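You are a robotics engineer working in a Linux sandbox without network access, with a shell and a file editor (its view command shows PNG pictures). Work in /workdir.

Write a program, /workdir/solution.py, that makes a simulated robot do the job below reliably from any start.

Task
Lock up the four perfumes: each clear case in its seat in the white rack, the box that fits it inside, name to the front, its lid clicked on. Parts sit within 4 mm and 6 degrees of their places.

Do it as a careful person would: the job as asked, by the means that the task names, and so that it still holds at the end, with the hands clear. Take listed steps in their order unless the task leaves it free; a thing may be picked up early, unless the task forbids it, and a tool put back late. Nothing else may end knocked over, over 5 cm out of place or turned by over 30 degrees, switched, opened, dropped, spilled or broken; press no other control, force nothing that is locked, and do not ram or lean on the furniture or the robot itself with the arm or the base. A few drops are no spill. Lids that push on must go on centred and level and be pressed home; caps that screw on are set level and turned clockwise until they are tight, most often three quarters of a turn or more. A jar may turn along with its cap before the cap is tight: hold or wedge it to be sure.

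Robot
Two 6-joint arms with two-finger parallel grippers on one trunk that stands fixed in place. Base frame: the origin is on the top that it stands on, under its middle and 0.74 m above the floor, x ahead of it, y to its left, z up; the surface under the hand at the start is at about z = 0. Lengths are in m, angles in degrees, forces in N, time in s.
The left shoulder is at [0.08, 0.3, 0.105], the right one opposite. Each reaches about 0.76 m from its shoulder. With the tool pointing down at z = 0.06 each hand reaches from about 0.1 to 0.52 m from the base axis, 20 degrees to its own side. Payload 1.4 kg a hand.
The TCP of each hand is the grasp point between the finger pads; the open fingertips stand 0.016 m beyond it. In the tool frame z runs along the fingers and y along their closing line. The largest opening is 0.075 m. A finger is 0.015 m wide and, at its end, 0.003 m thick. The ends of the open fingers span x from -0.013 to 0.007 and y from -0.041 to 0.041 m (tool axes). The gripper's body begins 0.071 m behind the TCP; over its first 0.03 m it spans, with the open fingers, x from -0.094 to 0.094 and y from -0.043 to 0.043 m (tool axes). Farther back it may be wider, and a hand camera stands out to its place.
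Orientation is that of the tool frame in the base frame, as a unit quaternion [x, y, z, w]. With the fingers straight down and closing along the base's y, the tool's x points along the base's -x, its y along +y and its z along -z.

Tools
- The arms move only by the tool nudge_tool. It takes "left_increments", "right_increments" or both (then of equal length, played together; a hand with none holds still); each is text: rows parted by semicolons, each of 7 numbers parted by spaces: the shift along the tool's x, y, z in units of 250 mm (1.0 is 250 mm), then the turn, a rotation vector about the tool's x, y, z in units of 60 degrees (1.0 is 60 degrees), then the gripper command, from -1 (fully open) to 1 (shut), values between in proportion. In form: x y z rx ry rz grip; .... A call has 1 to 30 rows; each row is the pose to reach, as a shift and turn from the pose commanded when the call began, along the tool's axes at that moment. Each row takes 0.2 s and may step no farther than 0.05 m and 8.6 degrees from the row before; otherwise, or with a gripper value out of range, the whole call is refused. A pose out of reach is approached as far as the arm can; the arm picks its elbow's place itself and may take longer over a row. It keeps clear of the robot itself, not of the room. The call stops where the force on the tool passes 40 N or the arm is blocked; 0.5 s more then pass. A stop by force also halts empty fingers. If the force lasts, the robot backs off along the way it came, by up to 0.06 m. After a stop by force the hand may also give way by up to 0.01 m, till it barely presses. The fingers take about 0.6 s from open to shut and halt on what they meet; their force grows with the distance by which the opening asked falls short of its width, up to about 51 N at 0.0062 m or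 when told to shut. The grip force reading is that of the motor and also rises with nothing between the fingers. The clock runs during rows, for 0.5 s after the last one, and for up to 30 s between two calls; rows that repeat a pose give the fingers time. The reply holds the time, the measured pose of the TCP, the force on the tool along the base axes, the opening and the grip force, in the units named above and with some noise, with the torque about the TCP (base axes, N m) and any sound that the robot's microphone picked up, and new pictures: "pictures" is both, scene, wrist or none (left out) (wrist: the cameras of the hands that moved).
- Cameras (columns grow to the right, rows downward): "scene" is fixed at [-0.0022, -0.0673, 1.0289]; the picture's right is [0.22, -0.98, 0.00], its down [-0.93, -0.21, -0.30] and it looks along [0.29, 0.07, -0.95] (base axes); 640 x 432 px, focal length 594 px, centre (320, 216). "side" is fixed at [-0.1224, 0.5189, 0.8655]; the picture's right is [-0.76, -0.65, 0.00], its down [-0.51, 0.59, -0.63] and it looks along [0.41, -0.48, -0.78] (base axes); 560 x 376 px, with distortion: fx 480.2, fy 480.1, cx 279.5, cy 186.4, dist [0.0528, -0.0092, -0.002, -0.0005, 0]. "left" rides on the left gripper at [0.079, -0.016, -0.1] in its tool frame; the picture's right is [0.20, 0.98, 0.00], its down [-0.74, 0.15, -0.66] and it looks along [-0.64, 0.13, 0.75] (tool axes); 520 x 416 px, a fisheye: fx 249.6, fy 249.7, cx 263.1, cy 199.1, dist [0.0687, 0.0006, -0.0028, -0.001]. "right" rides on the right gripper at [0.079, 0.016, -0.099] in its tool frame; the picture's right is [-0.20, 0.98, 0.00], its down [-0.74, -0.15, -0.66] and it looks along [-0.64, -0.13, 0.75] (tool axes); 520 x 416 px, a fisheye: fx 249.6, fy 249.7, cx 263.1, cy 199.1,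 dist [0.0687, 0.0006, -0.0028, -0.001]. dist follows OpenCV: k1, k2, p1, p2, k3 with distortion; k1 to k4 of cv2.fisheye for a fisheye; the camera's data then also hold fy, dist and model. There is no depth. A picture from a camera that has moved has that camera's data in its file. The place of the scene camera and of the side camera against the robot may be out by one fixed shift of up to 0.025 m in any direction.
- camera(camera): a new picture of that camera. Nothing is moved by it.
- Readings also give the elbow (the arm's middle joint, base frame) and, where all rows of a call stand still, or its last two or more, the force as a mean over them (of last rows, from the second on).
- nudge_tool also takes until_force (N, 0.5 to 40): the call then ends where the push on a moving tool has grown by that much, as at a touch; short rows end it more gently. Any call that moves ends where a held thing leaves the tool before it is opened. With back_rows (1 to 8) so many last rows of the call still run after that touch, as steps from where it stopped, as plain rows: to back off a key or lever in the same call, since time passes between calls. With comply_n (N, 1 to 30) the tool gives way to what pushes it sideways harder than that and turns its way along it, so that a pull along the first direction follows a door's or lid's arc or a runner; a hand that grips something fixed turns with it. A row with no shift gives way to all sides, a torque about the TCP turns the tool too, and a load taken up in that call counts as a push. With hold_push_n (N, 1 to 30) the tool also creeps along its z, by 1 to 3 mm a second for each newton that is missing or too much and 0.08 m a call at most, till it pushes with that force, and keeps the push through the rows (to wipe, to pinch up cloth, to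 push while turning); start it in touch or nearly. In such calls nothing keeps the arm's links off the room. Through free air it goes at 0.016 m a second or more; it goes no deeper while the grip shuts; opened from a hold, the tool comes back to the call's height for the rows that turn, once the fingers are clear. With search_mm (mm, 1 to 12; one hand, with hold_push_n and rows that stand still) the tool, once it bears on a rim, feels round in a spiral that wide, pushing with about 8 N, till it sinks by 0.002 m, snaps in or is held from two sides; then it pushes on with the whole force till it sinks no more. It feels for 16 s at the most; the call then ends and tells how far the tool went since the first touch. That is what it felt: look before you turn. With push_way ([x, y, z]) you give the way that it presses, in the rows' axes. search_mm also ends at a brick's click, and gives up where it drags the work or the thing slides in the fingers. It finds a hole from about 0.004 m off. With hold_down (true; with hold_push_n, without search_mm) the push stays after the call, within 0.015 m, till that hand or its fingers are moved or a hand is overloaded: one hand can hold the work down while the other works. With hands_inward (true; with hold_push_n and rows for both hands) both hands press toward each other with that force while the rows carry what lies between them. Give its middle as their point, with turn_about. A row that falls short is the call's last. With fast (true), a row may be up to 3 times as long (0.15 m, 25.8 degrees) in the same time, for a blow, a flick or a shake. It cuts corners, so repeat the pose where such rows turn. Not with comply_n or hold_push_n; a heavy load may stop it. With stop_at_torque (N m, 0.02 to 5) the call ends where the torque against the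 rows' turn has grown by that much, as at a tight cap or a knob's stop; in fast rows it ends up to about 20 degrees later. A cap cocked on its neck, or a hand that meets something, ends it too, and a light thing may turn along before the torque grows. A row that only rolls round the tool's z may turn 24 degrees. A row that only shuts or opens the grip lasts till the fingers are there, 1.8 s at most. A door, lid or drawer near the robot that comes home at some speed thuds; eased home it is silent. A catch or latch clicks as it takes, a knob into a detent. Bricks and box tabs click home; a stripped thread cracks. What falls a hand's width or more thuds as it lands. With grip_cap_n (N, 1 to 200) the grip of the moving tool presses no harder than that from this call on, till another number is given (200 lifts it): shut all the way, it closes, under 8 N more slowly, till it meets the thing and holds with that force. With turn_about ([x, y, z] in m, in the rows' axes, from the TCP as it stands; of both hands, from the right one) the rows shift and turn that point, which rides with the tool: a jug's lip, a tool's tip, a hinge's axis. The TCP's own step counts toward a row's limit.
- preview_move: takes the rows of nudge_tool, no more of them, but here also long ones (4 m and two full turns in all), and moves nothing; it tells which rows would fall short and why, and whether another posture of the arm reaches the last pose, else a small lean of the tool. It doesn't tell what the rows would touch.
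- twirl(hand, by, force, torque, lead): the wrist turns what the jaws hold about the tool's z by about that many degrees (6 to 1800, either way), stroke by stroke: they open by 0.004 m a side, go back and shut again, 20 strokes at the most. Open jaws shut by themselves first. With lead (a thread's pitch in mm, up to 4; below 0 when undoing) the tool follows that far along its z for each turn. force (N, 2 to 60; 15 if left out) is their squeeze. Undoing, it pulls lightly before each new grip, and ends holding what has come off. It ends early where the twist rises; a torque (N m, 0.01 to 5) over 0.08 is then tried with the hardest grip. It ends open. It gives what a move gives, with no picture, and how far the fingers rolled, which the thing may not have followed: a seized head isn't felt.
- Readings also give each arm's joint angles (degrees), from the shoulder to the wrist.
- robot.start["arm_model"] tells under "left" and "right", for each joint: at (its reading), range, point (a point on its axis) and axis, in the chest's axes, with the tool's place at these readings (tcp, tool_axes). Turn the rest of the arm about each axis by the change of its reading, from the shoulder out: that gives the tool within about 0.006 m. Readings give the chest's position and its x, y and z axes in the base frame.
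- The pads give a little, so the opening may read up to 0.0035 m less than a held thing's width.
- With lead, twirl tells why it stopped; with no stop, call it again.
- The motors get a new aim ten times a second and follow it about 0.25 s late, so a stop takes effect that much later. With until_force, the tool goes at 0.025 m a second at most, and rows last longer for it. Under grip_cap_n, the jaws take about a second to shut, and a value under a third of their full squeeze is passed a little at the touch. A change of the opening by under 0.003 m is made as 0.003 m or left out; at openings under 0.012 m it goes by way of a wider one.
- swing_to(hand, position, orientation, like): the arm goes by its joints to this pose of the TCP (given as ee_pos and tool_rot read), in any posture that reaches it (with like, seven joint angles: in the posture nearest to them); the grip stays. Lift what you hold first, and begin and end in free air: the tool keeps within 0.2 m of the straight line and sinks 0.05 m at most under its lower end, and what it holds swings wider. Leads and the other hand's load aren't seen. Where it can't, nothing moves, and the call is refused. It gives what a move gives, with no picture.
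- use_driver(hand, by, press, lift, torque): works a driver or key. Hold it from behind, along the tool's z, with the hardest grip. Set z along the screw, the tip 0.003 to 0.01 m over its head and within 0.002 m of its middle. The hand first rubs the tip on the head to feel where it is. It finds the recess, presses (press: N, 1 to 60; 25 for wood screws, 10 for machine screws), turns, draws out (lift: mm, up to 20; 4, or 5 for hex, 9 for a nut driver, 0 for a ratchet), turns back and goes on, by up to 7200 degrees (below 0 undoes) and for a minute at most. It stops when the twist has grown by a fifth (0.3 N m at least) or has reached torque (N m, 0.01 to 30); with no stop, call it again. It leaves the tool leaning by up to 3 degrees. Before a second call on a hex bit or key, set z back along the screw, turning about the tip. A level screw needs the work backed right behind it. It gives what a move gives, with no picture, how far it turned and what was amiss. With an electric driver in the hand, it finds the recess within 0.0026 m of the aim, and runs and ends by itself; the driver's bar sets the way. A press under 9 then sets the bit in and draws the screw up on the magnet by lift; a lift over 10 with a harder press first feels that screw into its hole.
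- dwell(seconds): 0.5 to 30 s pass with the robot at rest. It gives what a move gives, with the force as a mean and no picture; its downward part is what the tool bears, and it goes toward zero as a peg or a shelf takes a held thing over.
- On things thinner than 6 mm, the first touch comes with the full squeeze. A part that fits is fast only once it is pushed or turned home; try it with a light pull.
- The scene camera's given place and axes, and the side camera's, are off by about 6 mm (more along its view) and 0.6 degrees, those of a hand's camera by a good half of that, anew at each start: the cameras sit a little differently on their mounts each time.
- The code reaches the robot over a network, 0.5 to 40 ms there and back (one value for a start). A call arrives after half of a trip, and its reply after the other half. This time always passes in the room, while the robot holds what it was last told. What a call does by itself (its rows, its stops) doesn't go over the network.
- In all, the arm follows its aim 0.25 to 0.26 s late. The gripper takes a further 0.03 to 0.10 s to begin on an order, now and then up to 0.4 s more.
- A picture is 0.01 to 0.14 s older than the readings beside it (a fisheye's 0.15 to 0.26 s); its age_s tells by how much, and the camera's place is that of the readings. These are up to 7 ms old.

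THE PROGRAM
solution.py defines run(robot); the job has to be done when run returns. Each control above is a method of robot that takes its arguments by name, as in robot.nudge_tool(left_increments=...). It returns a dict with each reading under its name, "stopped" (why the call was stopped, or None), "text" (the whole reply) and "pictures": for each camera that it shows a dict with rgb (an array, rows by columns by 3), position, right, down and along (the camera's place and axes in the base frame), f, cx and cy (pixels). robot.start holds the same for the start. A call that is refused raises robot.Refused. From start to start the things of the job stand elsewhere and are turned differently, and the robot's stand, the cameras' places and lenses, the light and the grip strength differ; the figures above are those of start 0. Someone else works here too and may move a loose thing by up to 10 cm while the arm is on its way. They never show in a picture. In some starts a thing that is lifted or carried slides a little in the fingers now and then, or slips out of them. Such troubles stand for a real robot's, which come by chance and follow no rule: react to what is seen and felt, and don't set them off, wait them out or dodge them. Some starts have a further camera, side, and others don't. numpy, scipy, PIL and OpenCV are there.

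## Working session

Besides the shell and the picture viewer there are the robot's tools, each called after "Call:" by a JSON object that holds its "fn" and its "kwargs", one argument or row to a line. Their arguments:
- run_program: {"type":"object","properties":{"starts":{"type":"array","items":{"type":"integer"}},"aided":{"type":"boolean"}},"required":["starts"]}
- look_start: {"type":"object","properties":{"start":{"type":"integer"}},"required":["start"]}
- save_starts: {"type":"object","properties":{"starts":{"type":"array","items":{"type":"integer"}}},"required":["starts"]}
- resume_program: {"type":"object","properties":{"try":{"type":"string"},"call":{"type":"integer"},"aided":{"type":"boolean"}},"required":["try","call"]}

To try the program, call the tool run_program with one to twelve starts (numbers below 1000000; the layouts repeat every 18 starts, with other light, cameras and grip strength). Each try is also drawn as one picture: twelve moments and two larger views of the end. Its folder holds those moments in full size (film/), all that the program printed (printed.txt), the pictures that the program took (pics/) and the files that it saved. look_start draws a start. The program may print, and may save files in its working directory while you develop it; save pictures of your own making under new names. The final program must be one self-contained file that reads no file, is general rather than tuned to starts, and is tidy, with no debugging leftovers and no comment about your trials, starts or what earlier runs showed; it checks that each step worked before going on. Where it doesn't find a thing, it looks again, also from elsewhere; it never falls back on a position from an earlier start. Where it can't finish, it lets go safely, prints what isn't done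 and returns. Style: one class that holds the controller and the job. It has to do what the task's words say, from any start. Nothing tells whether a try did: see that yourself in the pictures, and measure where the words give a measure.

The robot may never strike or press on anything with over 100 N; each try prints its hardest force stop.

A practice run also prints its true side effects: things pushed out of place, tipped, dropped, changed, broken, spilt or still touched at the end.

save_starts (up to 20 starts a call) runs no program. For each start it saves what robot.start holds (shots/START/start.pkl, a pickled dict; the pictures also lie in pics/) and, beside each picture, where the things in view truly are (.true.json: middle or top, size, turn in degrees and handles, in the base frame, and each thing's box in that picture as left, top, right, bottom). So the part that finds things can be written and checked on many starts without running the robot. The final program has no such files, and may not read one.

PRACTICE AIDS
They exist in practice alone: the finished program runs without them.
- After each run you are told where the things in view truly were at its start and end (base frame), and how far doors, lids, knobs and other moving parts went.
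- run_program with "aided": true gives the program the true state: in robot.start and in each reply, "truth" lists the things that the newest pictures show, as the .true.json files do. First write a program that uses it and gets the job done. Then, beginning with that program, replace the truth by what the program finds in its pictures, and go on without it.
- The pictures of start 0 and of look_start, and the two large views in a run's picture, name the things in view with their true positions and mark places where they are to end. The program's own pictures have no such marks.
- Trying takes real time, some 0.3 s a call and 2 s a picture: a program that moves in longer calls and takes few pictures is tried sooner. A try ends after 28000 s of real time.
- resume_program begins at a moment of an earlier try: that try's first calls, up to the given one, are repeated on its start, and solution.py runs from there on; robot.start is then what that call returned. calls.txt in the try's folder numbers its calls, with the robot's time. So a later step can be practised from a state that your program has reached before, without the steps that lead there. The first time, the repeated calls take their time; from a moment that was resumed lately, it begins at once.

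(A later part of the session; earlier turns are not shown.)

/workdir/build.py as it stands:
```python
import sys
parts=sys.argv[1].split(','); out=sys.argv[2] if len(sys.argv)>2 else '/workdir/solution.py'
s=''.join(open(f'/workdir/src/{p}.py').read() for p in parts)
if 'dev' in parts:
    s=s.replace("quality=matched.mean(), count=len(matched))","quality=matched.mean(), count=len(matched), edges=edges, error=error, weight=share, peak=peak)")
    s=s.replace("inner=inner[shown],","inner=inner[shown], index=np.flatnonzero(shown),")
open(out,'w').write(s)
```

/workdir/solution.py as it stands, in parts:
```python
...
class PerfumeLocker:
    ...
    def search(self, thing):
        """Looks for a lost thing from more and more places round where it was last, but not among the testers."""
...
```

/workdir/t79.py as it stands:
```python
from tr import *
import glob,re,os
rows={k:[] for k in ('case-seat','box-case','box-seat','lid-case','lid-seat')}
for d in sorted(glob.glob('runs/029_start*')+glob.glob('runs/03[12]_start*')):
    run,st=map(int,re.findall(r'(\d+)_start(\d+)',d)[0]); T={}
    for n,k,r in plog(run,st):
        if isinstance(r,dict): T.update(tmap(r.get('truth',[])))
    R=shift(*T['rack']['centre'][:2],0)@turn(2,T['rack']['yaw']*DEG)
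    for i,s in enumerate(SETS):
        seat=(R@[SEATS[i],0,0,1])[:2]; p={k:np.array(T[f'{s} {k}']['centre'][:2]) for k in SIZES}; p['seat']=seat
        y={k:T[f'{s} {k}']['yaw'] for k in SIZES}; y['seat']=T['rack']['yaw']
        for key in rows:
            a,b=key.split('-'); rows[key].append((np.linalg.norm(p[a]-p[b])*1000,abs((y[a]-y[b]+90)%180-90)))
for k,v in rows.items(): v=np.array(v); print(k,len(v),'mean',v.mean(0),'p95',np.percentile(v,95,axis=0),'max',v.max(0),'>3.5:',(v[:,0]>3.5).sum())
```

Call:
{"fn": "run_program", "kwargs": {
  "starts": [448,449,450,451,452,453],
  "aided": true
}}

```text
start 448: the program ran to its end; ended at 856 s after 369 calls; force stops 0; side effects: none; picture: runs/034_start448/film.png
truly, at the start (base frame, m): perfume rack middle [0.411, -0.091, 0.011], turned -90.0 degrees; tall security case middle [0.344, 0.251, 0.054], turned -115.0 degrees; perfume box middle [0.475, -0.335, 0.059], turned 83.0 degrees; slim security case middle [0.449, 0.15, 0.046], turned -110.0 degrees; perfume box middle [0.209, -0.421, 0.051], turned -114.0 degrees; broad security case middle [0.418, 0.262, 0.038], turned -94.0 degrees; perfume box middle [0.334, -0.329, 0.043], turned -67.0 degrees; squat security case middle [0.352, 0.149, 0.03], turned -92.0 degrees; perfume box middle [0.554, -0.357, 0.035], turned -114.0 degrees; tall case lid middle [0.256, -0.145, 0.015], turned -148.0 degrees; slim case lid middle [0.295, -0.038, 0.015], turned -90.0 degrees; broad case lid middle [0.264, -0.286, 0.015], turned -92.0 degrees; squat case lid middle [0.185, -0.042, 0.015], turned -78.0 degrees; buff tester bottle middle [0.43, 0.39, 0.037], turned -99.0 degrees; bottle pump middle [0.33, 0.403, 0.052], turned -90.0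 degrees; pump holder middle [0.33, 0.435, 0.028], turned -90.0 degrees
truly, at the end (base frame, m): perfume rack middle [0.411, -0.091, 0.011], turned -90.0 degrees; tall security case middle [0.411, 0.051, 0.062], turned -91.0 degrees; perfume box middle [0.41, 0.052, 0.071], turned -91.0 degrees; slim security case middle [0.411, -0.027, 0.054], turned -90.0 degrees; perfume box middle [0.411, -0.025, 0.063], turned -89.0 degrees; broad security case middle [0.411, -0.116, 0.046], turned -90.0 degrees; perfume box middle [0.41, -0.117, 0.055], turned -90.0 degrees; squat security case middle [0.411, -0.216, 0.038], turned -90.0 degrees; perfume box middle [0.409, -0.216, 0.047], turned -90.0 degrees; tall case lid middle [0.411, 0.051, 0.124], turned -91.0 degrees; slim case lid middle [0.411, -0.027, 0.108], turned -89.0 degrees; broad case lid middle [0.411, -0.116, 0.092], turned -89.0 degrees; squat case lid middle [0.411, -0.216, 0.076], turned -90.0 degrees; bottle pump middle [0.33, 0.403, 0.052], turned -90.0 degrees; bottle pump middle [0.33, 0.467, 0.052], turned -90.0 degrees; pump holder middle [0.33, 0.435, 0.028], turned -90.0 degrees
T 245 tall lid it is not where it should be
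calls 369 pics 95 sim 856 real 967 cpu 79

start 449: the program ran to its end; ended at 1000 s after 426 calls; force stops 0; side effects: none; picture: runs/034_start449/film.png
truly, at the start (base frame, m): perfume rack middle [0.419, -0.048, 0.011], turned -94.0 degrees; tall security case middle [0.262, 0.27, 0.054], turned -77.0 degrees; perfume box middle [0.415, -0.286, 0.059], turned 157.0 degrees; slim security case middle [0.454, 0.189, 0.046], turned 129.0 degrees; perfume box middle [0.252, -0.287, 0.051], turned 160.0 degrees; broad security case middle [0.573, 0.275, 0.038], turned -73.0 degrees; perfume box middle [0.322, -0.278, 0.043], turned -81.0 degrees; squat security case middle [0.333, 0.208, 0.03], turned -89.0 degrees; perfume box middle [0.443, -0.383, 0.035], turned -72.0 degrees; tall case lid middle [0.282, -0.15, 0.015], turned -166.0 degrees; slim case lid middle [0.263, -0.038, 0.015], turned -72.0 degrees; broad case lid middle [0.183, -0.16, 0.015], turned -94.0 degrees; squat case lid middle [0.211, 0.109, 0.015], turned -63.0 degrees; buff tester bottle middle [0.43, 0.44, 0.037], turned -99.0 degrees; bottle pump middle [0.33, 0.453, 0.052], turned -90.0 degrees; pump holder middle [0.33, 0.485, 0.028], turned -90.0 degrees
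truly, at the end (base frame, m): perfume rack middle [0.419, -0.048, 0.011], turned -94.0 degrees; tall security case middle [0.43, 0.094, 0.062], turned -94.0 degrees; perfume box middle [0.428, 0.093, 0.071], turned -95.0 degrees; slim security case middle [0.424, 0.017, 0.054], turned 85.0 degrees; perfume box middle [0.424, 0.017, 0.063], turned -94.0 degrees; broad security case middle [0.417, -0.072, 0.046], turned -94.0 degrees; perfume box middle [0.416, -0.072, 0.055], turned -93.0 degrees; squat security case middle [0.409, -0.172, 0.038], turned -94.0 degrees; perfume box middle [0.408, -0.172, 0.047], turned -94.0 degrees; tall case lid middle [0.43, 0.094, 0.124], turned -93.0 degrees; slim case lid middle [0.424, 0.017, 0.108], turned -95.0 degrees; broad case lid middle [0.417, -0.072, 0.092], turned -93.0 degrees; squat case lid middle [0.409, -0.172, 0.076], turned -93.0 degrees; bottle pump middle [0.33, 0.453, 0.052], turned -90.0 degrees; bottle pump middle [0.33, 0.517, 0.052], turned -90.0 degrees; pump holder middle [0.33, 0.485, 0.028], turned -90.0 degrees
calls 426 pics 108 sim 1000 real 1097 cpu 92

start 450: the program ran to its end; ended at 845 s after 365 calls; force stops 0; side effects: none; picture: runs/034_start450/film.png
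truly, at the start (base frame, m): perfume rack middle [0.378, 0.047, 0.011], turned -101.0 degrees; tall security case middle [0.288, 0.419, 0.054], turned 110.0 degrees; perfume box middle [0.446, -0.171, 0.059], turned -89.0 degrees; slim security case middle [0.433, 0.321, 0.046], turned -64.0 degrees; perfume box middle [0.235, -0.284, 0.051], turned -92.0 degrees; broad security case middle [0.387, 0.428, 0.038], turned 127.0 degrees; perfume box middle [0.299, -0.204, 0.043], turned -117.0 degrees; squat security case middle [0.301, 0.297, 0.03], turned -81.0 degrees; perfume box middle [0.485, -0.266, 0.035], turned -111.0 degrees; tall case lid middle [0.257, -0.033, 0.015], turned -81.0 degrees; slim case lid middle [0.206, 0.164, 0.015], turned -86.0 degrees; broad case lid middle [0.125, -0.11, 0.015], turned -76.0 degrees; squat case lid middle [0.103, 0.087, 0.015], turned -78.0 degrees; buff tester bottle middle [0.38, 0.54, 0.037], turned -99.0 degrees; bottle pump middle [0.28, 0.553, 0.052], turned -90.0 degrees; perfume rack leaflet middle [0.579, 0.06, 0.133], turned -90.0 degrees
truly, at the end (base frame, m): perfume rack middle [0.378, 0.047, 0.011], turned -101.0 degrees; tall security case middle [0.404, 0.188, 0.062], turned 79.0 degrees; perfume box middle [0.402, 0.187, 0.071], turned -101.0 degrees; slim security case middle [0.39, 0.112, 0.054], turned -100.0 degrees; perfume box middle [0.388, 0.112, 0.063], turned -100.0 degrees; broad security case middle [0.374, 0.023, 0.046], turned 78.0 degrees; perfume box middle [0.375, 0.022, 0.055], turned -101.0 degrees; squat security case middle [0.355, -0.076, 0.038], turned 79.0 degrees; perfume box middle [0.354, -0.075, 0.047], turned -101.0 degrees; tall case lid middle [0.404, 0.188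, 0.124], turned -102.0 degrees; slim case lid middle [0.39, 0.112, 0.108], turned -100.0 degrees; broad case lid middle [0.374, 0.023, 0.092], turned -102.0 degrees; squat case lid middle [0.355, -0.076, 0.076], turned -100.0 degrees; bottle pump middle [0.28, 0.553, 0.052], turned -90.0 degrees; buff tester bottle middle [0.38, 0.54, 0.037], turned -99.0 degrees; pump holder middle [0.28, 0.585, 0.028], turned -90.0 degrees
calls 365 pics 90 sim 845 real 927 cpu 74

start 451: the program ran to its end; ended at 834 s after 357 calls; force stops 0; side effects: none; picture: runs/034_start451/film.png
truly, at the start (base frame, m): perfume rack middle [0.422, -0.052, 0.011], turned -89.0 degrees; tall security case middle [0.24, 0.304, 0.054], turned -62.0 degrees; perfume box middle [0.416, -0.302, 0.059], turned -102.0 degrees; slim security case middle [0.424, 0.177, 0.046], turned 25.0 degrees; perfume box middle [0.373, -0.405, 0.051], turned -174.0 degrees; broad security case middle [0.339, 0.285, 0.038], turned -172.0 degrees; perfume box middle [0.349, -0.294, 0.043], turned -109.0 degrees; squat security case middle [0.344, 0.203, 0.03], turned -90.0 degrees; perfume box middle [0.489, -0.411, 0.035], turned -125.0 degrees; tall case lid middle [0.29, -0.114, 0.015], turned -116.0 degrees; slim case lid middle [0.256, 0.009, 0.015], turned -130.0 degrees; broad case lid middle [0.166, -0.142, 0.015], turned 43.0 degrees; squat case lid middle [0.145, 0.069, 0.015], turned 66.0 degrees; buff tester bottle middle [0.43, 0.44, 0.037], turned -99.0 degrees; bottle pump middle [0.33, 0.453, 0.052], turned -90.0 degrees; pump holder middle [0.33, 0.485, 0.028], turned -90.0 degrees
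truly, at the end (base frame, m): perfume rack middle [0.422, -0.052, 0.011], turned -89.0 degrees; tall security case middle [0.418, 0.091, 0.062], turned -88.0 degrees; perfume box middle [0.417, 0.092, 0.071], turned -87.0 degrees; slim security case middle [0.419, 0.013, 0.054], turned -88.0 degrees; perfume box middle [0.42, 0.013, 0.063], turned -88.0 degrees; broad security case middle [0.423, -0.076, 0.046], turned -88.0 degrees; perfume box middle [0.422, -0.077, 0.055], turned -88.0 degrees; squat security case middle [0.424, -0.176, 0.038], turned 92.0 degrees; perfume box middle [0.424, -0.176, 0.047], turned -88.0 degrees; tall case lid middle [0.418, 0.091, 0.124], turned -88.0 degrees; slim case lid middle [0.419, 0.013, 0.108], turned -88.0 degrees; broad case lid middle [0.423, -0.076, 0.092], turned -88.0 degrees; squat case lid middle [0.424, -0.176, 0.076], turned 92.0 degrees; bottle pump middle [0.33, 0.453, 0.052], turned -90.0 degrees; bottle pump middle [0.33, 0.517, 0.052], turned -90.0 degrees; pump holder middle [0.33, 0.485, 0.028], turned -90.0 degrees
calls 357 pics 93 sim 834 real 908 cpu 72

start 452: the program ran to its end; ended at 824 s after 352 calls; force stops 0; side effects: none; picture: runs/034_start452/film.png
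truly, at the start (base frame, m): perfume rack middle [0.412, -0.052, 0.011], turned -89.0 degrees; tall security case middle [0.339, 0.332, 0.054], turned -86.0 degrees; perfume box middle [0.489, -0.3, 0.059], turned 157.0 degrees; slim security case middle [0.429, 0.212, 0.046], turned 107.0 degrees; perfume box middle [0.283, -0.367, 0.051], turned -62.0 degrees; broad security case middle [0.478, 0.301, 0.038], turned -98.0 degrees; perfume box middle [0.361, -0.295, 0.043], turned 75.0 degrees; squat security case middle [0.354, 0.2, 0.03], turned -95.0 degrees; perfume box middle [0.363, -0.434, 0.035], turned -124.0 degrees; tall case lid middle [0.229, -0.102, 0.015], turned -95.0 degrees; slim case lid middle [0.271, 0.066, 0.015], turned -123.0 degrees; broad case lid middle [0.303, -0.197, 0.015], turned -122.0 degrees; squat case lid middle [0.246, 0.177, 0.015], turned 62.0 degrees; buff tester bottle middle [0.43, 0.44, 0.037], turned -99.0 degrees; bottle pump middle [0.33, 0.453, 0.052], turned -90.0 degrees; pump holder middle [0.33, 0.485, 0.028], turned -90.0 degrees
truly, at the end (base frame, m): perfume rack middle [0.412, -0.052, 0.011], turned -89.0 degrees; tall security case middle [0.41, 0.091, 0.062], turned -90.0 degrees; perfume box middle [0.409, 0.092, 0.071], turned -90.0 degrees; slim security case middle [0.411, 0.013, 0.054], turned 91.0 degrees; perfume box middle [0.411, 0.014, 0.063], turned -89.0 degrees; broad security case middle [0.413, -0.076, 0.046], turned 91.0 degrees; perfume box middle [0.411, -0.075, 0.055], turned -89.0 degrees; squat security case middle [0.413, -0.177, 0.038], turned -89.0 degrees; perfume box middle [0.415, -0.177, 0.047], turned -89.0 degrees; tall case lid middle [0.41, 0.091, 0.124], turned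 -91.0 degrees; slim case lid middle [0.411, 0.013, 0.108], turned -88.0 degrees; broad case lid middle [0.413, -0.076, 0.092], turned -89.0 degrees; squat case lid middle [0.413, -0.177, 0.076], turned 91.0 degrees; bottle pump middle [0.33, 0.453, 0.052], turned -90.0 degrees; bottle pump middle [0.33, 0.517, 0.052], turned -90.0 degrees; pump holder middle [0.33, 0.485, 0.028], turned -90.0 degrees
calls 352 pics 90 sim 824 real 907 cpu 72

start 453: the program ran to its end; ended at 887 s after 386 calls; force stops 0; side effects: none; picture: runs/034_start453/film.png
truly, at the start (base frame, m): perfume rack middle [0.41, 0.005, 0.011], turned -81.0 degrees; tall security case middle [0.22, 0.275, 0.054], turned -69.0 degrees; perfume box middle [0.534, -0.23, 0.059], turned -81.0 degrees; slim security case middle [0.476, 0.251, 0.046], turned -59.0 degrees; perfume box middle [0.375, -0.31, 0.051], turned -69.0 degrees; broad security case middle [0.456, 0.343, 0.038], turned -55.0 degrees; perfume box middle [0.342, -0.229, 0.043], turned -66.0 degrees; squat security case middle [0.361, 0.253, 0.03], turned -83.0 degrees; perfume box middle [0.477, -0.232, 0.035], turned -83.0 degrees; tall case lid middle [0.285, -0.107, 0.015], turned -91.0 degrees; slim case lid middle [0.281, -0.001, 0.015], turned -124.0 degrees; broad case lid middle [0.145, -0.019, 0.015], turned -56.0 degrees; squat case lid middle [0.206, 0.165, 0.015], turned -76.0 degrees; buff tester bottle middle [0.43, 0.49, 0.037], turned -99.0 degrees; bottle pump middle [0.33, 0.503, 0.052], turned -90.0 degrees; pump holder middle [0.33, 0.535, 0.028], turned -90.0 degrees
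truly, at the end (base frame, m): perfume rack middle [0.41, 0.005, 0.011], turned -81.0 degrees; tall security case middle [0.387, 0.147, 0.062], turned -81.0 degrees; perfume box middle [0.385, 0.148, 0.071], turned -81.0 degrees; slim security case middle [0.4, 0.069, 0.054], turned -80.0 degrees; perfume box middle [0.4, 0.069, 0.063], turned -80.0 degrees; broad security case middle [0.413, -0.018, 0.046], turned -81.0 degrees; perfume box middle [0.412, -0.018, 0.055], turned -81.0 degrees; squat security case middle [0.429, -0.118, 0.038], turned 99.0 degrees; perfume box middle [0.428, -0.119, 0.047], turned -81.0 degrees; tall case lid middle [0.387, 0.147, 0.124], turned -82.0 degrees; slim case lid middle [0.4, 0.069, 0.108], turned -79.0 degrees; broad case lid middle [0.413, -0.018, 0.092], turned -80.0 degrees; squat case lid middle [0.429, -0.118, 0.076], turned -80.0 degrees; bottle pump middle [0.33, 0.503, 0.052], turned -90.0 degrees; bottle pump middle [0.33, 0.567, 0.052], turned -90.0 degrees; pump holder middle [0.33, 0.535, 0.028], turned -90.0 degrees
T 33 squat case it is not where it should be
calls 386 pics 98 sim 887 real 1013 cpu 81
```

```bash
cd /workdir && export OMP_NUM_THREADS=1 OPENBLAS_NUM_THREADS=1 && sed -i "s#glob.glob('runs/029_start\*')+glob.glob('runs/03\[12\]_start\*')#glob.glob('runs/034_start*')#" t79.py && python3 t79.py
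cp -r src src_v8 && python3 build.py p0,p1,p2,p2b,p3,p4,p5 && cp solution.py final_v3.py && python3 - <<'E'
import ast,re,collections
s=open('/workdir/solution.py').read(); t=ast.parse(s)
defs=[n.name for n in ast.walk(t) if isinstance(n,(ast.FunctionDef,ast.ClassDef))]
consts=[x.id for n in t.body if isinstance(n,ast.Assign) for tg in n.targets for x in ast.walk(tg) if isinstance(x,ast.Name)]
print('unused',[n for n in defs+consts if len(re.findall(r'\b'+n+r'\b',s))<2])
for f in ast.walk(t):
    if isinstance(f,ast.FunctionDef):
        st={x.id for x in ast.walk(f) if isinstance(x,ast.Name) and isinstance(x.ctx,ast.Store)}|{a.arg for a in f.args.args}
        ld={x.id for x in ast.walk(f) if isinstance(x,ast.Name) and isinstance(x.ctx,ast.Load)}
        if st-ld-{'_'}: print(f.name,st-ld-{'_'})
print(len(s.splitlines()),'lines; longest',max(map(len,s.splitlines())))
print([l.strip() for l in s.splitlines() if re.search(r'print\(|open\(|truth|pickle|import ',l)])
print([l.strip() for l in s.splitlines() if re.search(r'#|"""',l) and re.search(r'trial|start \d|\brun\b|earlier',l)])
E
grep -n "leaflet" solution.py | cut -c1-190; grep -n "LINE" solution.py | cut -c1-150
```

```text
case-seat 24 mean [1.  0.4] p95 [1.6 1. ] max [1.9 1. ] >3.5: 0
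box-case 24 mean [1.4 0.2] p95 [2.2 1. ] max [2.2 1. ] >3.5: 0
box-seat 24 mean [1.6 0.5] p95 [3.2 1. ] max [3.5 2. ] >3.5: 1
lid-case 24 mean [0.  0.5] p95 [0. 1.] max [0. 1.] >3.5: 0
lid-seat 24 mean [1. 1.] p95 [1.6 1.8] max [1.9 2. ] >3.5: 0
unused ['__init__']
1816 lines; longest 143
['from types import SimpleNamespace', 'import cv2', 'import numpy as np', 'from scipy.ndimage import gaussian_filter', 'from scipy.optimize import least_squares', 'from scipy.spatial.transform import Rotation', 'print(f"{getattr(arguments[0], \'name\', step.__name__)}: {trouble}")', "print(f'Not done: the {thing.name} is not in its place.')"]
['"""Sets the filter\'s arm to the readings and play of an earlier moment."""', '"""Applies a step to earlier pictures, each with its arm as it was then, till one gives True."""']
219:        self.add_thing('leaflet', 'leaflet', None, LEAFLET_SIZE)
292:        """The pose and size of the block that a thing takes up. The leaflet's is a board that leans back."""
293:        if thing.kind == 'leaflet':
385:        elif kind == 'leaflet':
400:            count = max(3, int(length / {'rack': 0.006, 'leaflet': 0.012, 'case': 0.004}.get(kind, 0.003)))
472:            elif thing.kind in ('rack', 'leaflet'):
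672:        things = [t for t in self.things.values() if t.found and t.kind != 'leaflet' and t.name not in picture.used]
708:        out = width * (2 if thing.kind == 'leaflet' else 1) * (model.b[k] + model.a[k] * corner[:, None])
833:        known = [t for t in self.things.values() if t.found and t.kind != 'leaflet' and thing.kind != 'rack']
933:        _, pose = self.candidates(self.things['leaflet'], pictures, (x + 0.06, x + 0.19, y - 0.1, y + 0.15), np.eye(4), 2)[0]
934:        self.reset('leaflet', None, pose, np.zeros(6))
32:CORNER, STEP, LINE = range(3)
367:        An edge is a CORNER between the faces with the normals a and b, or else a STEP or a LINE
391:                    rectangle(height * z, (w / 2 - RING_INSET) * x, (d / 2 - RING_INSET) * y, LINE, 0 * z)
526:            line=model.style[shown] == LINE, edge=model.edge[shown])
707:        corner, line = model.style[k] == CORNER, model.style[k] == LINE
```

Call:
{"fn": "run_program", "kwargs": {
  "starts": [500,501,502,503,504,505,506,507,508,509,510,511]
}}

```text
start 500: the program ran to its end; ended at 861 s after 368 calls; force stops 1, the hardest at 40 N; side effects: none; picture: runs/035_start500/film.png
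truly, at the start (base frame, m): perfume rack middle [0.379, -0.002, 0.011], turned -81.0 degrees; tall security case middle [0.212, 0.29, 0.054], turned -49.0 degrees; perfume box middle [0.379, -0.243, 0.059], turned -100.0 degrees; slim security case middle [0.387, 0.253, 0.046], turned -117.0 degrees; perfume box middle [0.255, -0.328, 0.051], turned 131.0 degrees; broad security case middle [0.358, 0.354, 0.038], turned -30.0 degrees; perfume box middle [0.261, -0.239, 0.043], turned -88.0 degrees; squat security case middle [0.307, 0.247, 0.03], turned -102.0 degrees; perfume box middle [0.463, -0.307, 0.035], turned -126.0 degrees; tall case lid middle [0.213, -0.093, 0.015], turned -95.0 degrees; slim case lid middle [0.262, 0.026, 0.015], turned -71.0 degrees; broad case lid middle [0.127, -0.07, 0.015], turned -71.0 degrees; squat case lid middle [0.185, 0.179, 0.015], turned -65.0 degrees; buff tester bottle middle [0.38, 0.49, 0.037], turned -99.0 degrees; bottle pump middle [0.28, 0.503, 0.052], turned -90.0 degrees; swab pot middle [0.445, 0.53, 0.039], turned 90.0 degrees
truly, at the end (base frame, m): perfume rack middle [0.379, -0.002, 0.011], turned -81.0 degrees; tall security case middle [0.356, 0.14, 0.062], turned -81.0 degrees; perfume box middle [0.354, 0.141, 0.071], turned -81.0 degrees; slim security case middle [0.369, 0.064, 0.054], turned 99.0 degrees; perfume box middle [0.37, 0.065, 0.063], turned -81.0 degrees; broad security case middle [0.383, -0.024, 0.046], turned -81.0 degrees; perfume box middle [0.383, -0.025, 0.055], turned -80.0 degrees; squat security case middle [0.398, -0.125, 0.038], turned 99.0 degrees; perfume box middle [0.396, -0.125, 0.047], turned -82.0 degrees; tall case lid middle [0.356, 0.14, 0.124], turned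 -82.0 degrees; slim case lid middle [0.369, 0.064, 0.108], turned -81.0 degrees; broad case lid middle [0.383, -0.024, 0.092], turned -82.0 degrees; squat case lid middle [0.398, -0.125, 0.076], turned -82.0 degrees; bottle pump middle [0.28, 0.503, 0.052], turned -90.0 degrees; bottle pump middle [0.28, 0.567, 0.052], turned -90.0 degrees; pump holder middle [0.28, 0.535, 0.028], turned -90.0 degrees
squat case: stopped in row 9 (left hand): the force on the tool passed its limit at 40 N (the readings are from after the stop); the commanded pose is now the measured one

start 501: the program ran to its end; ended at 966 s after 413 calls; force stops 0; side effects: none; picture: runs/035_start501/film.png
truly, at the start (base frame, m): perfume rack middle [0.401, 0.054, 0.011], turned -100.0 degrees; tall security case middle [0.348, 0.396, 0.054], turned -82.0 degrees; perfume box middle [0.435, -0.234, 0.059], turned -114.0 degrees; slim security case middle [0.436, 0.286, 0.046], turned -150.0 degrees; perfume box middle [0.259, -0.326, 0.051], turned 137.0 degrees; broad security case middle [0.449, 0.382, 0.038], turned 117.0 degrees; perfume box middle [0.3, -0.184, 0.043], turned -91.0 degrees; squat security case middle [0.335, 0.3, 0.03], turned -95.0 degrees; perfume box middle [0.556, -0.315, 0.035], turned 15.0 degrees; tall case lid middle [0.286, 0.013, 0.015], turned 178.0 degrees; slim case lid middle [0.273, 0.108, 0.015], turned -88.0 degrees; broad case lid middle [0.202, -0.054, 0.015], turned -71.0 degrees; squat case lid middle [0.216, 0.204, 0.015], turned -103.0 degrees; buff tester bottle middle [0.43, 0.54, 0.037], turned -99.0 degrees; bottle pump middle [0.33, 0.553, 0.052], turned -90.0 degrees; swab pot middle [0.495, 0.58, 0.039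], turned 90.0 degrees
truly, at the end (base frame, m): perfume rack middle [0.401, 0.054, 0.011], turned -100.0 degrees; tall security case middle [0.424, 0.194, 0.062], turned -100.0 degrees; perfume box middle [0.422, 0.193, 0.071], turned -100.0 degrees; slim security case middle [0.411, 0.119, 0.054], turned 81.0 degrees; perfume box middle [0.41, 0.121, 0.063], turned -99.0 degrees; broad security case middle [0.397, 0.03, 0.046], turned 82.0 degrees; perfume box middle [0.396, 0.03, 0.055], turned -99.0 degrees; squat security case middle [0.379, -0.069, 0.038], turned 80.0 degrees; perfume box middle [0.377, -0.07, 0.047], turned -100.0 degrees; tall case lid middle [0.424, 0.194, 0.124], turned -100.0 degrees; slim case lid middle [0.411, 0.119, 0.108], turned -99.0 degrees; broad case lid middle [0.397, 0.03, 0.092], turned -97.0 degrees; squat case lid middle [0.379, -0.069, 0.076], turned -100.0 degrees; bottle pump middle [0.33, 0.553, 0.052], turned -90.0 degrees; pump holder middle [0.33, 0.585, 0.028], turned -90.0 degrees; buff tester bottle middle [0.43, 0.54, 0.037], turned -99.0 degrees
broad lid: it has slid in the fingers
squat lid: it has slid in the fingers

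start 502: the program ran to its end; ended at 919 s after 389 calls; force stops 0; side effects: none; picture: runs/035_start502/film.png
truly, at the start (base frame, m): perfume rack middle [0.411, -0.091, 0.011], turned -90.0 degrees; tall security case middle [0.344, 0.251, 0.054], turned -115.0 degrees; perfume box middle [0.475, -0.335, 0.059], turned 83.0 degrees; slim security case middle [0.449, 0.15, 0.046], turned -110.0 degrees; perfume box middle [0.209, -0.421, 0.051], turned -114.0 degrees; broad security case middle [0.418, 0.262, 0.038], turned -94.0 degrees; perfume box middle [0.334, -0.329, 0.043], turned -67.0 degrees; squat security case middle [0.352, 0.149, 0.03], turned -92.0 degrees; perfume box middle [0.554, -0.357, 0.035], turned -114.0 degrees; tall case lid middle [0.256, -0.145, 0.015], turned -148.0 degrees; slim case lid middle [0.295, -0.038, 0.015], turned -90.0 degrees; broad case lid middle [0.264, -0.286, 0.015], turned -92.0 degrees; squat case lid middle [0.185, -0.042, 0.015], turned -78.0 degrees; buff tester bottle middle [0.43, 0.39, 0.037], turned -99.0 degrees; bottle pump middle [0.33, 0.403, 0.052], turned -90.0 degrees; pump holder middle [0.33, 0.435, 0.028], turned -90.0 degrees
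truly, at the end (base frame, m): perfume rack middle [0.411, -0.091, 0.011], turned -90.0 degrees; tall security case middle [0.411, 0.052, 0.062], turned -90.0 degrees; perfume box middle [0.412, 0.051, 0.071], turned -90.0 degrees; slim security case middle [0.411, -0.025, 0.054], turned -90.0 degrees; perfume box middle [0.409, -0.024, 0.063], turned -89.0 degrees; broad security case middle [0.411, -0.115, 0.046], turned -90.0 degrees; perfume box middle [0.409, -0.117, 0.055], turned -90.0 degrees; squat security case middle [0.411, -0.215, 0.038], turned -90.0 degrees; perfume box middle [0.409, -0.215, 0.047], turned -90.0 degrees; tall case lid middle [0.411, 0.052, 0.124], turned 89.0 degrees; slim case lid middle [0.411, -0.025, 0.108], turned -89.0 degrees; broad case lid middle [0.411, -0.115, 0.092], turned -89.0 degrees; squat case lid middle [0.411, -0.215, 0.076], turned -90.0 degrees; bottle pump middle [0.33, 0.403, 0.052], turned -90.0 degrees; bottle pump middle [0.33, 0.467, 0.052], turned -90.0 degrees; pump holder middle [0.33, 0.435, 0.028], turned -90.0 degrees
squat case: it is not where it should be
tall lid: it has slid in the fingers

start 503: the program ran to its end; ended at 830 s after 372 calls; force stops 0; side effects: none; picture: runs/035_start503/film.png
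truly, at the start (base frame, m): perfume rack middle [0.419, -0.048, 0.011], turned -94.0 degrees; tall security case middle [0.262, 0.27, 0.054], turned -77.0 degrees; perfume box middle [0.415, -0.286, 0.059], turned 157.0 degrees; slim security case middle [0.454, 0.189, 0.046], turned 129.0 degrees; perfume box middle [0.252, -0.287, 0.051], turned 160.0 degrees; broad security case middle [0.573, 0.275, 0.038], turned -73.0 degrees; perfume box middle [0.322, -0.278, 0.043], turned -81.0 degrees; squat security case middle [0.333, 0.208, 0.03], turned -89.0 degrees; perfume box middle [0.443, -0.383, 0.035], turned -72.0 degrees; tall case lid middle [0.282, -0.15, 0.015], turned -166.0 degrees; slim case lid middle [0.263, -0.038, 0.015], turned -72.0 degrees; broad case lid middle [0.183, -0.16, 0.015], turned -94.0 degrees; squat case lid middle [0.211, 0.109, 0.015], turned -63.0 degrees; buff tester bottle middle [0.43, 0.44, 0.037], turned -99.0 degrees; bottle pump middle [0.33, 0.453, 0.052], turned -90.0 degrees; pump holder middle [0.33, 0.485, 0.028], turned -90.0 degrees
truly, at the end (base frame, m): perfume rack middle [0.419, -0.048, 0.011], turned -94.0 degrees; tall security case middle [0.429, 0.095, 0.062], turned -94.0 degrees; perfume box middle [0.427, 0.094, 0.071], turned -94.0 degrees; slim security case middle [0.423, 0.018, 0.054], turned 86.0 degrees; perfume box middle [0.423, 0.018, 0.063], turned -94.0 degrees; broad security case middle [0.417, -0.07, 0.046], turned -94.0 degrees; perfume box middle [0.416, -0.069, 0.055], turned -95.0 degrees; squat security case middle [0.409, -0.172, 0.038], turned -94.0 degrees; perfume box middle [0.407, -0.173, 0.047], turned -94.0 degrees; tall case lid middle [0.429, 0.095, 0.124], turned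 -94.0 degrees; slim case lid middle [0.423, 0.018, 0.108], turned -94.0 degrees; broad case lid middle [0.417, -0.07, 0.092], turned -94.0 degrees; squat case lid middle [0.409, -0.172, 0.076], turned -94.0 degrees; bottle pump middle [0.33, 0.453, 0.052], turned -90.0 degrees; bottle pump middle [0.33, 0.517, 0.052], turned -90.0 degrees; pump holder middle [0.33, 0.485, 0.028], turned -90.0 degrees

start 504: the program ran to its end; ended at 917 s after 391 calls; force stops 0; side effects: none; picture: runs/035_start504/film.png
truly, at the start (base frame, m): perfume rack middle [0.378, 0.047, 0.011], turned -101.0 degrees; tall security case middle [0.288, 0.419, 0.054], turned 110.0 degrees; perfume box middle [0.446, -0.171, 0.059], turned -89.0 degrees; slim security case middle [0.433, 0.321, 0.046], turned -64.0 degrees; perfume box middle [0.235, -0.284, 0.051], turned -92.0 degrees; broad security case middle [0.387, 0.428, 0.038], turned 127.0 degrees; perfume box middle [0.299, -0.204, 0.043], turned -117.0 degrees; squat security case middle [0.301, 0.297, 0.03], turned -81.0 degrees; perfume box middle [0.485, -0.266, 0.035], turned -111.0 degrees; tall case lid middle [0.257, -0.033, 0.015], turned -81.0 degrees; slim case lid middle [0.206, 0.164, 0.015], turned -86.0 degrees; broad case lid middle [0.125, -0.11, 0.015], turned -76.0 degrees; squat case lid middle [0.103, 0.087, 0.015], turned -78.0 degrees; buff tester bottle middle [0.38, 0.54, 0.037], turned -99.0 degrees; perfume rack leaflet middle [0.579, 0.06, 0.133], turned -90.0 degrees; bottle pump middle [0.28, 0.553, 0.052], turned -90.0 degrees
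truly, at the end (base frame, m): perfume rack middle [0.378, 0.047, 0.011], turned -101.0 degrees; tall security case middle [0.404, 0.187, 0.062], turned 79.0 degrees; perfume box middle [0.402, 0.186, 0.071], turned -101.0 degrees; slim security case middle [0.39, 0.112, 0.054], turned -101.0 degrees; perfume box middle [0.389, 0.113, 0.063], turned -101.0 degrees; broad security case middle [0.375, 0.024, 0.046], turned 80.0 degrees; perfume box middle [0.373, 0.023, 0.055], turned -100.0 degrees; squat security case middle [0.355, -0.076, 0.038], turned 80.0 degrees; perfume box middle [0.353, -0.075, 0.047], turned -100.0 degrees; tall case lid middle [0.404, 0.187, 0.124], turned -102.0 degrees; slim case lid middle [0.39, 0.112, 0.108], turned -101.0 degrees; broad case lid middle [0.375, 0.024, 0.092], turned -100.0 degrees; squat case lid middle [0.355, -0.076, 0.076], turned -100.0 degrees; bottle pump middle [0.28, 0.553, 0.052], turned -90.0 degrees; buff tester bottle middle [0.38, 0.54, 0.037], turned -99.0 degrees; pump holder middle [0.28, 0.585, 0.028], turned -90.0 degrees
slim lid: it is not where it should be

start 505: the program ran to its end; ended at 1042 s after 433 calls; force stops 0; side effects: none; picture: runs/035_start505/film.png
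truly, at the start (base frame, m): perfume rack middle [0.422, -0.052, 0.011], turned -89.0 degrees; tall security case middle [0.24, 0.304, 0.054], turned -62.0 degrees; perfume box middle [0.415, -0.301, 0.059], turned -104.0 degrees; slim security case middle [0.424, 0.177, 0.046], turned 25.0 degrees; perfume box middle [0.373, -0.405, 0.051], turned -174.0 degrees; broad security case middle [0.339, 0.285, 0.038], turned -172.0 degrees; perfume box middle [0.349, -0.294, 0.043], turned -109.0 degrees; squat security case middle [0.344, 0.203, 0.03], turned -90.0 degrees; perfume box middle [0.489, -0.411, 0.035], turned -125.0 degrees; tall case lid middle [0.29, -0.114, 0.015], turned -116.0 degrees; slim case lid middle [0.256, 0.009, 0.015], turned -130.0 degrees; broad case lid middle [0.166, -0.142, 0.015], turned 43.0 degrees; squat case lid middle [0.145, 0.069, 0.015], turned 66.0 degrees; buff tester bottle middle [0.43, 0.44, 0.037], turned -99.0 degrees; bottle pump middle [0.33, 0.453, 0.052], turned -90.0 degrees; pump holder middle [0.33, 0.485, 0.028], turned -90.0 degrees
truly, at the end (base frame, m): perfume rack middle [0.422, -0.052, 0.011], turned -89.0 degrees; tall security case middle [0.417, 0.091, 0.062], turned -89.0 degrees; perfume box middle [0.416, 0.092, 0.071], turned -88.0 degrees; slim security case middle [0.419, 0.013, 0.054], turned -88.0 degrees; perfume box middle [0.418, 0.012, 0.063], turned -88.0 degrees; broad security case middle [0.422, -0.076, 0.046], turned 91.0 degrees; perfume box middle [0.422, -0.076, 0.055], turned -89.0 degrees; squat security case middle [0.424, -0.177, 0.038], turned 92.0 degrees; perfume box middle [0.423, -0.178, 0.047], turned -88.0 degrees; tall case lid middle [0.417, 0.091, 0.124],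 turned -89.0 degrees; slim case lid middle [0.419, 0.013, 0.108], turned -88.0 degrees; broad case lid middle [0.422, -0.076, 0.092], turned -89.0 degrees; squat case lid middle [0.424, -0.177, 0.076], turned 92.0 degrees; bottle pump middle [0.33, 0.453, 0.052], turned -90.0 degrees; bottle pump middle [0.33, 0.517, 0.052], turned -90.0 degrees; pump holder middle [0.33, 0.485, 0.028], turned -90.0 degrees
tall box: it slipped out of the fingers
squat lid: it has slid in the fingers

start 506: the program ran to its end; ended at 910 s after 390 calls; force stops 0; side effects: none; picture: runs/035_start506/film.png
truly, at the start (base frame, m): perfume rack middle [0.412, -0.052, 0.011], turned -89.0 degrees; tall security case middle [0.339, 0.332, 0.054], turned -86.0 degrees; perfume box middle [0.489, -0.3, 0.059], turned 157.0 degrees; slim security case middle [0.427, 0.214, 0.046], turned 110.0 degrees; perfume box middle [0.283, -0.367, 0.051], turned -62.0 degrees; broad security case middle [0.478, 0.301, 0.038], turned -98.0 degrees; perfume box middle [0.361, -0.295, 0.043], turned 75.0 degrees; squat security case middle [0.354, 0.2, 0.03], turned -95.0 degrees; perfume box middle [0.363, -0.434, 0.035], turned -124.0 degrees; tall case lid middle [0.229, -0.102, 0.015], turned -95.0 degrees; slim case lid middle [0.271, 0.066, 0.015], turned -123.0 degrees; broad case lid middle [0.303, -0.197, 0.015], turned -122.0 degrees; squat case lid middle [0.246, 0.177, 0.015], turned 62.0 degrees; buff tester bottle middle [0.43, 0.44, 0.037], turned -99.0 degrees; bottle pump middle [0.33, 0.453, 0.052], turned -90.0 degrees; pump holder middle [0.33, 0.485, 0.028], turned -90.0 degrees
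truly, at the end (base frame, m): perfume rack middle [0.412, -0.052, 0.011], turned -89.0 degrees; tall security case middle [0.41, 0.091, 0.062], turned -89.0 degrees; perfume box middle [0.408, 0.092, 0.071], turned -89.0 degrees; slim security case middle [0.412, 0.013, 0.054], turned 91.0 degrees; perfume box middle [0.413, 0.014, 0.063], turned -89.0 degrees; broad security case middle [0.412, -0.076, 0.046], turned -89.0 degrees; perfume box middle [0.413, -0.077, 0.055], turned -90.0 degrees; squat security case middle [0.413, -0.178, 0.038], turned -89.0 degrees; perfume box middle [0.412, -0.179, 0.047], turned -90.0 degrees; tall case lid middle [0.41, 0.091, 0.124], turned -90.0 degrees; slim case lid middle [0.412, 0.013, 0.108], turned -89.0 degrees; broad case lid middle [0.412, -0.076, 0.092], turned -89.0 degrees; squat case lid middle [0.413, -0.178, 0.076], turned 91.0 degrees; bottle pump middle [0.33, 0.453, 0.052], turned -90.0 degrees; bottle pump middle [0.33, 0.517, 0.052], turned -90.0 degrees; pump holder middle [0.33, 0.485, 0.028], turned -90.0 degrees
squat case: the slim case has been moved
broad case: it is not where it should be

start 507: the program ran to its end; ended at 841 s after 372 calls; force stops 0; side effects: none; picture: runs/035_start507/film.png
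truly, at the start (base frame, m): perfume rack middle [0.41, 0.005, 0.011], turned -81.0 degrees; tall security case middle [0.22, 0.275, 0.054], turned -69.0 degrees; perfume box middle [0.534, -0.23, 0.059], turned -81.0 degrees; slim security case middle [0.476, 0.251, 0.046], turned -59.0 degrees; perfume box middle [0.375, -0.31, 0.051], turned -69.0 degrees; broad security case middle [0.456, 0.343, 0.038], turned -55.0 degrees; perfume box middle [0.342, -0.229, 0.043], turned -66.0 degrees; squat security case middle [0.361, 0.253, 0.03], turned -83.0 degrees; perfume box middle [0.477, -0.232, 0.035], turned -83.0 degrees; tall case lid middle [0.285, -0.107, 0.015], turned -91.0 degrees; slim case lid middle [0.281, -0.001, 0.015], turned -124.0 degrees; broad case lid middle [0.145, -0.019, 0.015], turned -56.0 degrees; squat case lid middle [0.206, 0.165, 0.015], turned -76.0 degrees; buff tester bottle middle [0.43, 0.49, 0.037], turned -99.0 degrees; bottle pump middle [0.33, 0.503, 0.052], turned -90.0 degrees; pump holder middle [0.33, 0.535, 0.028], turned -90.0 degrees
truly, at the end (base frame, m): perfume rack middle [0.41, 0.005, 0.011], turned -81.0 degrees; tall security case middle [0.387, 0.147, 0.062], turned -81.0 degrees; perfume box middle [0.386, 0.145, 0.071], turned -81.0 degrees; slim security case middle [0.4, 0.07, 0.054], turned -82.0 degrees; perfume box middle [0.401, 0.069, 0.063], turned -82.0 degrees; broad security case middle [0.413, -0.018, 0.046], turned -80.0 degrees; perfume box middle [0.413, -0.019, 0.055], turned -81.0 degrees; squat security case middle [0.43, -0.117, 0.038], turned -80.0 degrees; perfume box middle [0.428, -0.118, 0.047], turned -80.0 degrees; tall case lid middle [0.387, 0.147, 0.124], turned -80.0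 degrees; slim case lid middle [0.4, 0.07, 0.108], turned 97.0 degrees; broad case lid middle [0.413, -0.018, 0.092], turned -80.0 degrees; squat case lid middle [0.43, -0.117, 0.076], turned -80.0 degrees; pump holder middle [0.33, 0.535, 0.028], turned -90.0 degrees; buff tester bottle middle [0.43, 0.49, 0.037], turned -99.0 degrees; pecan tester bottle middle [0.43, 0.575, 0.037], turned -78.0 degrees
broad case: it has slid in the fingers

start 508: the program ran to its end; ended at 860 s after 378 calls; force stops 0; side effects: none; picture: runs/035_start508/film.png
truly, at the start (base frame, m): perfume rack middle [0.393, -0.001, 0.011], turned -92.0 degrees; tall security case middle [0.268, 0.252, 0.054], turned 96.0 degrees; perfume box middle [0.485, -0.225, 0.059], turned -79.0 degrees; slim security case middle [0.441, 0.237, 0.046], turned -93.0 degrees; perfume box middle [0.273, -0.347, 0.051], turned 4.0 degrees; broad security case middle [0.427, 0.368, 0.038], turned -88.0 degrees; perfume box middle [0.315, -0.263, 0.043], turned -68.0 degrees; squat security case middle [0.363, 0.255, 0.03], turned -106.0 degrees; perfume box middle [0.525, -0.346, 0.035], turned -66.0 degrees; tall case lid middle [0.279, -0.033, 0.015], turned -87.0 degrees; slim case lid middle [0.286, 0.056, 0.015], turned -100.0 degrees; broad case lid middle [0.175, -0.006, 0.015], turned -60.0 degrees; squat case lid middle [0.25, 0.159, 0.015], turned -73.0 degrees; buff tester bottle middle [0.43, 0.49, 0.037], turned -99.0 degrees; bottle pump middle [0.33, 0.503, 0.052], turned -90.0 degrees; pump holder middle [0.33, 0.535, 0.028], turned -90.0 degrees
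truly, at the end (base frame, m): perfume rack middle [0.393, -0.001, 0.011], turned -92.0 degrees; tall security case middle [0.396, 0.142, 0.062], turned 89.0 degrees; perfume box middle [0.394, 0.143, 0.071], turned -91.0 degrees; slim security case middle [0.393, 0.065, 0.054], turned -92.0 degrees; perfume box middle [0.392, 0.064, 0.063], turned -92.0 degrees; broad security case middle [0.391, -0.024, 0.046], turned 88.0 degrees; perfume box middle [0.391, -0.022, 0.055], turned -92.0 degrees; squat security case middle [0.388, -0.126, 0.038], turned 88.0 degrees; perfume box middle [0.388, -0.126, 0.047], turned -92.0 degrees; tall case lid middle [0.396, 0.142, 0.124], turned -91.0 degrees; slim case lid middle [0.393, 0.065, 0.108], turned -92.0 degrees; broad case lid middle [0.391, -0.024, 0.092], turned -92.0 degrees; squat case lid middle [0.388, -0.126, 0.076], turned -91.0 degrees; bottle pump middle [0.33, 0.503, 0.052], turned -90.0 degrees; bottle pump middle [0.33, 0.567, 0.052], turned -90.0 degrees; pump holder middle [0.33, 0.535, 0.028], turned -90.0 degrees

start 509: the program ran to its end; ended at 805 s after 351 calls; force stops 0; side effects: none; picture: runs/035_start509/film.png
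truly, at the start (base frame, m): perfume rack middle [0.375, 0.032, 0.011], turned -87.0 degrees; tall security case middle [0.265, 0.336, 0.054], turned -90.0 degrees; perfume box middle [0.424, -0.184, 0.059], turned -93.0 degrees; slim security case middle [0.5, 0.324, 0.046], turned -101.0 degrees; perfume box middle [0.245, -0.203, 0.051], turned -94.0 degrees; broad security case middle [0.308, 0.438, 0.038], turned -99.0 degrees; perfume box middle [0.337, -0.225, 0.043], turned -44.0 degrees; squat security case middle [0.363, 0.278, 0.03], turned -98.0 degrees; perfume box middle [0.577, -0.221, 0.035], turned 21.0 degrees; tall case lid middle [0.268, 0.008, 0.015], turned -89.0 degrees; slim case lid middle [0.228, 0.081, 0.015], turned 12.0 degrees; broad case lid middle [0.23, -0.078, 0.015], turned -115.0 degrees; squat case lid middle [0.201, 0.206, 0.015], turned -89.0 degrees; buff tester bottle middle [0.43, 0.54, 0.037], turned -99.0 degrees; bottle pump middle [0.33, 0.553, 0.052], turned -90.0 degrees; perfume rack leaflet middle [0.61, 0.061, 0.133], turned -93.0 degrees
truly, at the end (base frame, m): perfume rack middle [0.375, 0.032, 0.011], turned -87.0 degrees; tall security case middle [0.368, 0.175, 0.062], turned -88.0 degrees; perfume box middle [0.366, 0.176, 0.071], turned -88.0 degrees; slim security case middle [0.373, 0.098, 0.054], turned -88.0 degrees; perfume box middle [0.371, 0.096, 0.063], turned -88.0 degrees; broad security case middle [0.375, 0.009, 0.046], turned 93.0 degrees; perfume box middle [0.374, 0.007, 0.055], turned -87.0 degrees; squat security case middle [0.379, -0.092, 0.038], turned -87.0 degrees; perfume box middle [0.378, -0.091, 0.047], turned -87.0 degrees; tall case lid middle [0.368, 0.175, 0.124],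 turned -88.0 degrees; slim case lid middle [0.373, 0.098, 0.108], turned -88.0 degrees; broad case lid middle [0.375, 0.009, 0.092], turned -87.0 degrees; squat case lid middle [0.379, -0.092, 0.076], turned -88.0 degrees; bottle pump middle [0.33, 0.553, 0.052], turned -90.0 degrees; pump holder middle [0.33, 0.585, 0.028], turned -90.0 degrees; bottle pump middle [0.33, 0.617, 0.052], turned -90.0 degrees

start 510: the program ran to its end; ended at 1084 s after 464 calls; force stops 0; side effects: none; picture: runs/035_start510/film.png
truly, at the start (base frame, m): perfume rack middle [0.394, 0.021, 0.011], turned -89.0 degrees; tall security case middle [0.255, 0.348, 0.054], turned 57.0 degrees; perfume box middle [0.492, -0.213, 0.059], turned -32.0 degrees; slim security case middle [0.419, 0.252, 0.046], turned -92.0 degrees; perfume box middle [0.374, -0.333, 0.051], turned 15.0 degrees; broad security case middle [0.52, 0.377, 0.038], turned -117.0 degrees; perfume box middle [0.253, -0.26, 0.043], turned -52.0 degrees; squat security case middle [0.329, 0.261, 0.03], turned -156.0 degrees; perfume box middle [0.56, -0.341, 0.035], turned -73.0 degrees; tall case lid middle [0.256, -0.07, 0.015], turned -85.0 degrees; slim case lid middle [0.285, 0.02, 0.015], turned -121.0 degrees; broad case lid middle [0.269, -0.162, 0.015], turned 6.0 degrees; squat case lid middle [0.276, 0.152, 0.015], turned -135.0 degrees; buff tester bottle middle [0.43, 0.49, 0.037], turned -99.0 degrees; bottle pump middle [0.33, 0.503, 0.052], turned -90.0 degrees; pump holder middle [0.33, 0.535, 0.028], turned -90.0 degrees
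truly, at the end (base frame, m): perfume rack middle [0.394, 0.021, 0.011], turned -89.0 degrees; tall security case middle [0.39, 0.164, 0.062], turned 91.0 degrees; perfume box middle [0.389, 0.165, 0.071], turned -89.0 degrees; slim security case middle [0.391, 0.085, 0.054], turned -89.0 degrees; perfume box middle [0.39, 0.084, 0.063], turned -89.0 degrees; broad security case middle [0.394, -0.003, 0.046], turned 91.0 degrees; perfume box middle [0.394, -0.002, 0.055], turned -90.0 degrees; squat security case middle [0.395, -0.104, 0.038], turned 91.0 degrees; perfume box middle [0.394, -0.103, 0.047], turned -89.0 degrees; tall case lid middle [0.39, 0.164, 0.124], turned -90.0 degrees; slim case lid middle [0.391, 0.085, 0.108], turned -88.0 degrees; broad case lid middle [0.394, -0.003, 0.092], turned 91.0 degrees; squat case lid middle [0.395, -0.104, 0.076], turned -88.0 degrees; bottle pump middle [0.33, 0.503, 0.052], turned -90.0 degrees; bottle pump middle [0.33, 0.567, 0.052], turned -90.0 degrees; pump holder middle [0.33, 0.535, 0.028], turned -90.0 degrees
tall case: it slipped out of the fingers
tall case: it slipped out of the fingers
slim box: it has slid in the fingers
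broad box: it has slid in the fingers
squat box: it slipped out of the fingers
squat lid: it has slid in the fingers

start 511: the program ran to its end; ended at 1417 s after 592 calls; force stops 0; side effects: none; picture: runs/035_start511/film.png
truly, at the start (base frame, m): perfume rack middle [0.406, -0.047, 0.011], turned -95.0 degrees; tall security case middle [0.297, 0.306, 0.054], turned 53.0 degrees; perfume box middle [0.451, -0.294, 0.059], turned -86.0 degrees; slim security case middle [0.44, 0.203, 0.046], turned -103.0 degrees; perfume box middle [0.381, -0.396, 0.051], turned -101.0 degrees; broad security case middle [0.382, 0.357, 0.038], turned -120.0 degrees; perfume box middle [0.345, -0.305, 0.043], turned -67.0 degrees; squat security case middle [0.363, 0.211, 0.03], turned -93.0 degrees; perfume box middle [0.543, -0.344, 0.035], turned -146.0 degrees; tall case lid middle [0.29, -0.144, 0.015], turned 152.0 degrees; slim case lid middle [0.297, -0.028, 0.015], turned -105.0 degrees; broad case lid middle [0.173, -0.104, 0.015], turned -101.0 degrees; squat case lid middle [0.27, 0.123, 0.015], turned -93.0 degrees; buff tester bottle middle [0.43, 0.44, 0.037], turned -99.0 degrees; bottle pump middle [0.33, 0.453, 0.052], turned -90.0 degrees; pump holder middle [0.33, 0.485, 0.028], turned -90.0 degrees
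truly, at the end (base frame, m): perfume rack middle [0.406, -0.047, 0.011], turned -95.0 degrees; tall security case middle [0.419, 0.096, 0.062], turned 85.0 degrees; perfume box middle [0.418, 0.097, 0.071], turned -95.0 degrees; slim security case middle [0.412, 0.019, 0.054], turned -96.0 degrees; perfume box middle [0.412, 0.021, 0.063], turned -96.0 degrees; broad security case middle [0.403, -0.071, 0.046], turned -95.0 degrees; perfume box middle [0.402, -0.072, 0.055], turned -95.0 degrees; squat security case middle [0.394, -0.17, 0.038], turned -95.0 degrees; perfume box middle [0.393, -0.17, 0.047], turned -95.0 degrees; tall case lid middle [0.419, 0.096, 0.124], turned 84.0 degrees; slim case lid middle [0.412, 0.019, 0.108], turned -97.0 degrees; broad case lid middle [0.403, -0.071, 0.092], turned -95.0 degrees; squat case lid middle [0.394, -0.17, 0.076], turned -95.0 degrees; bottle pump middle [0.33, 0.453, 0.052], turned -90.0 degrees; bottle pump middle [0.33, 0.517, 0.052], turned -90.0 degrees; pump holder middle [0.33, 0.485, 0.028], turned -90.0 degrees
broad case: it slipped out of the fingers
broad case: the other arm is in the way
broad case: the fingers do not pass
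broad case: it is not where it should be
slim box: it has slid in the fingers
```

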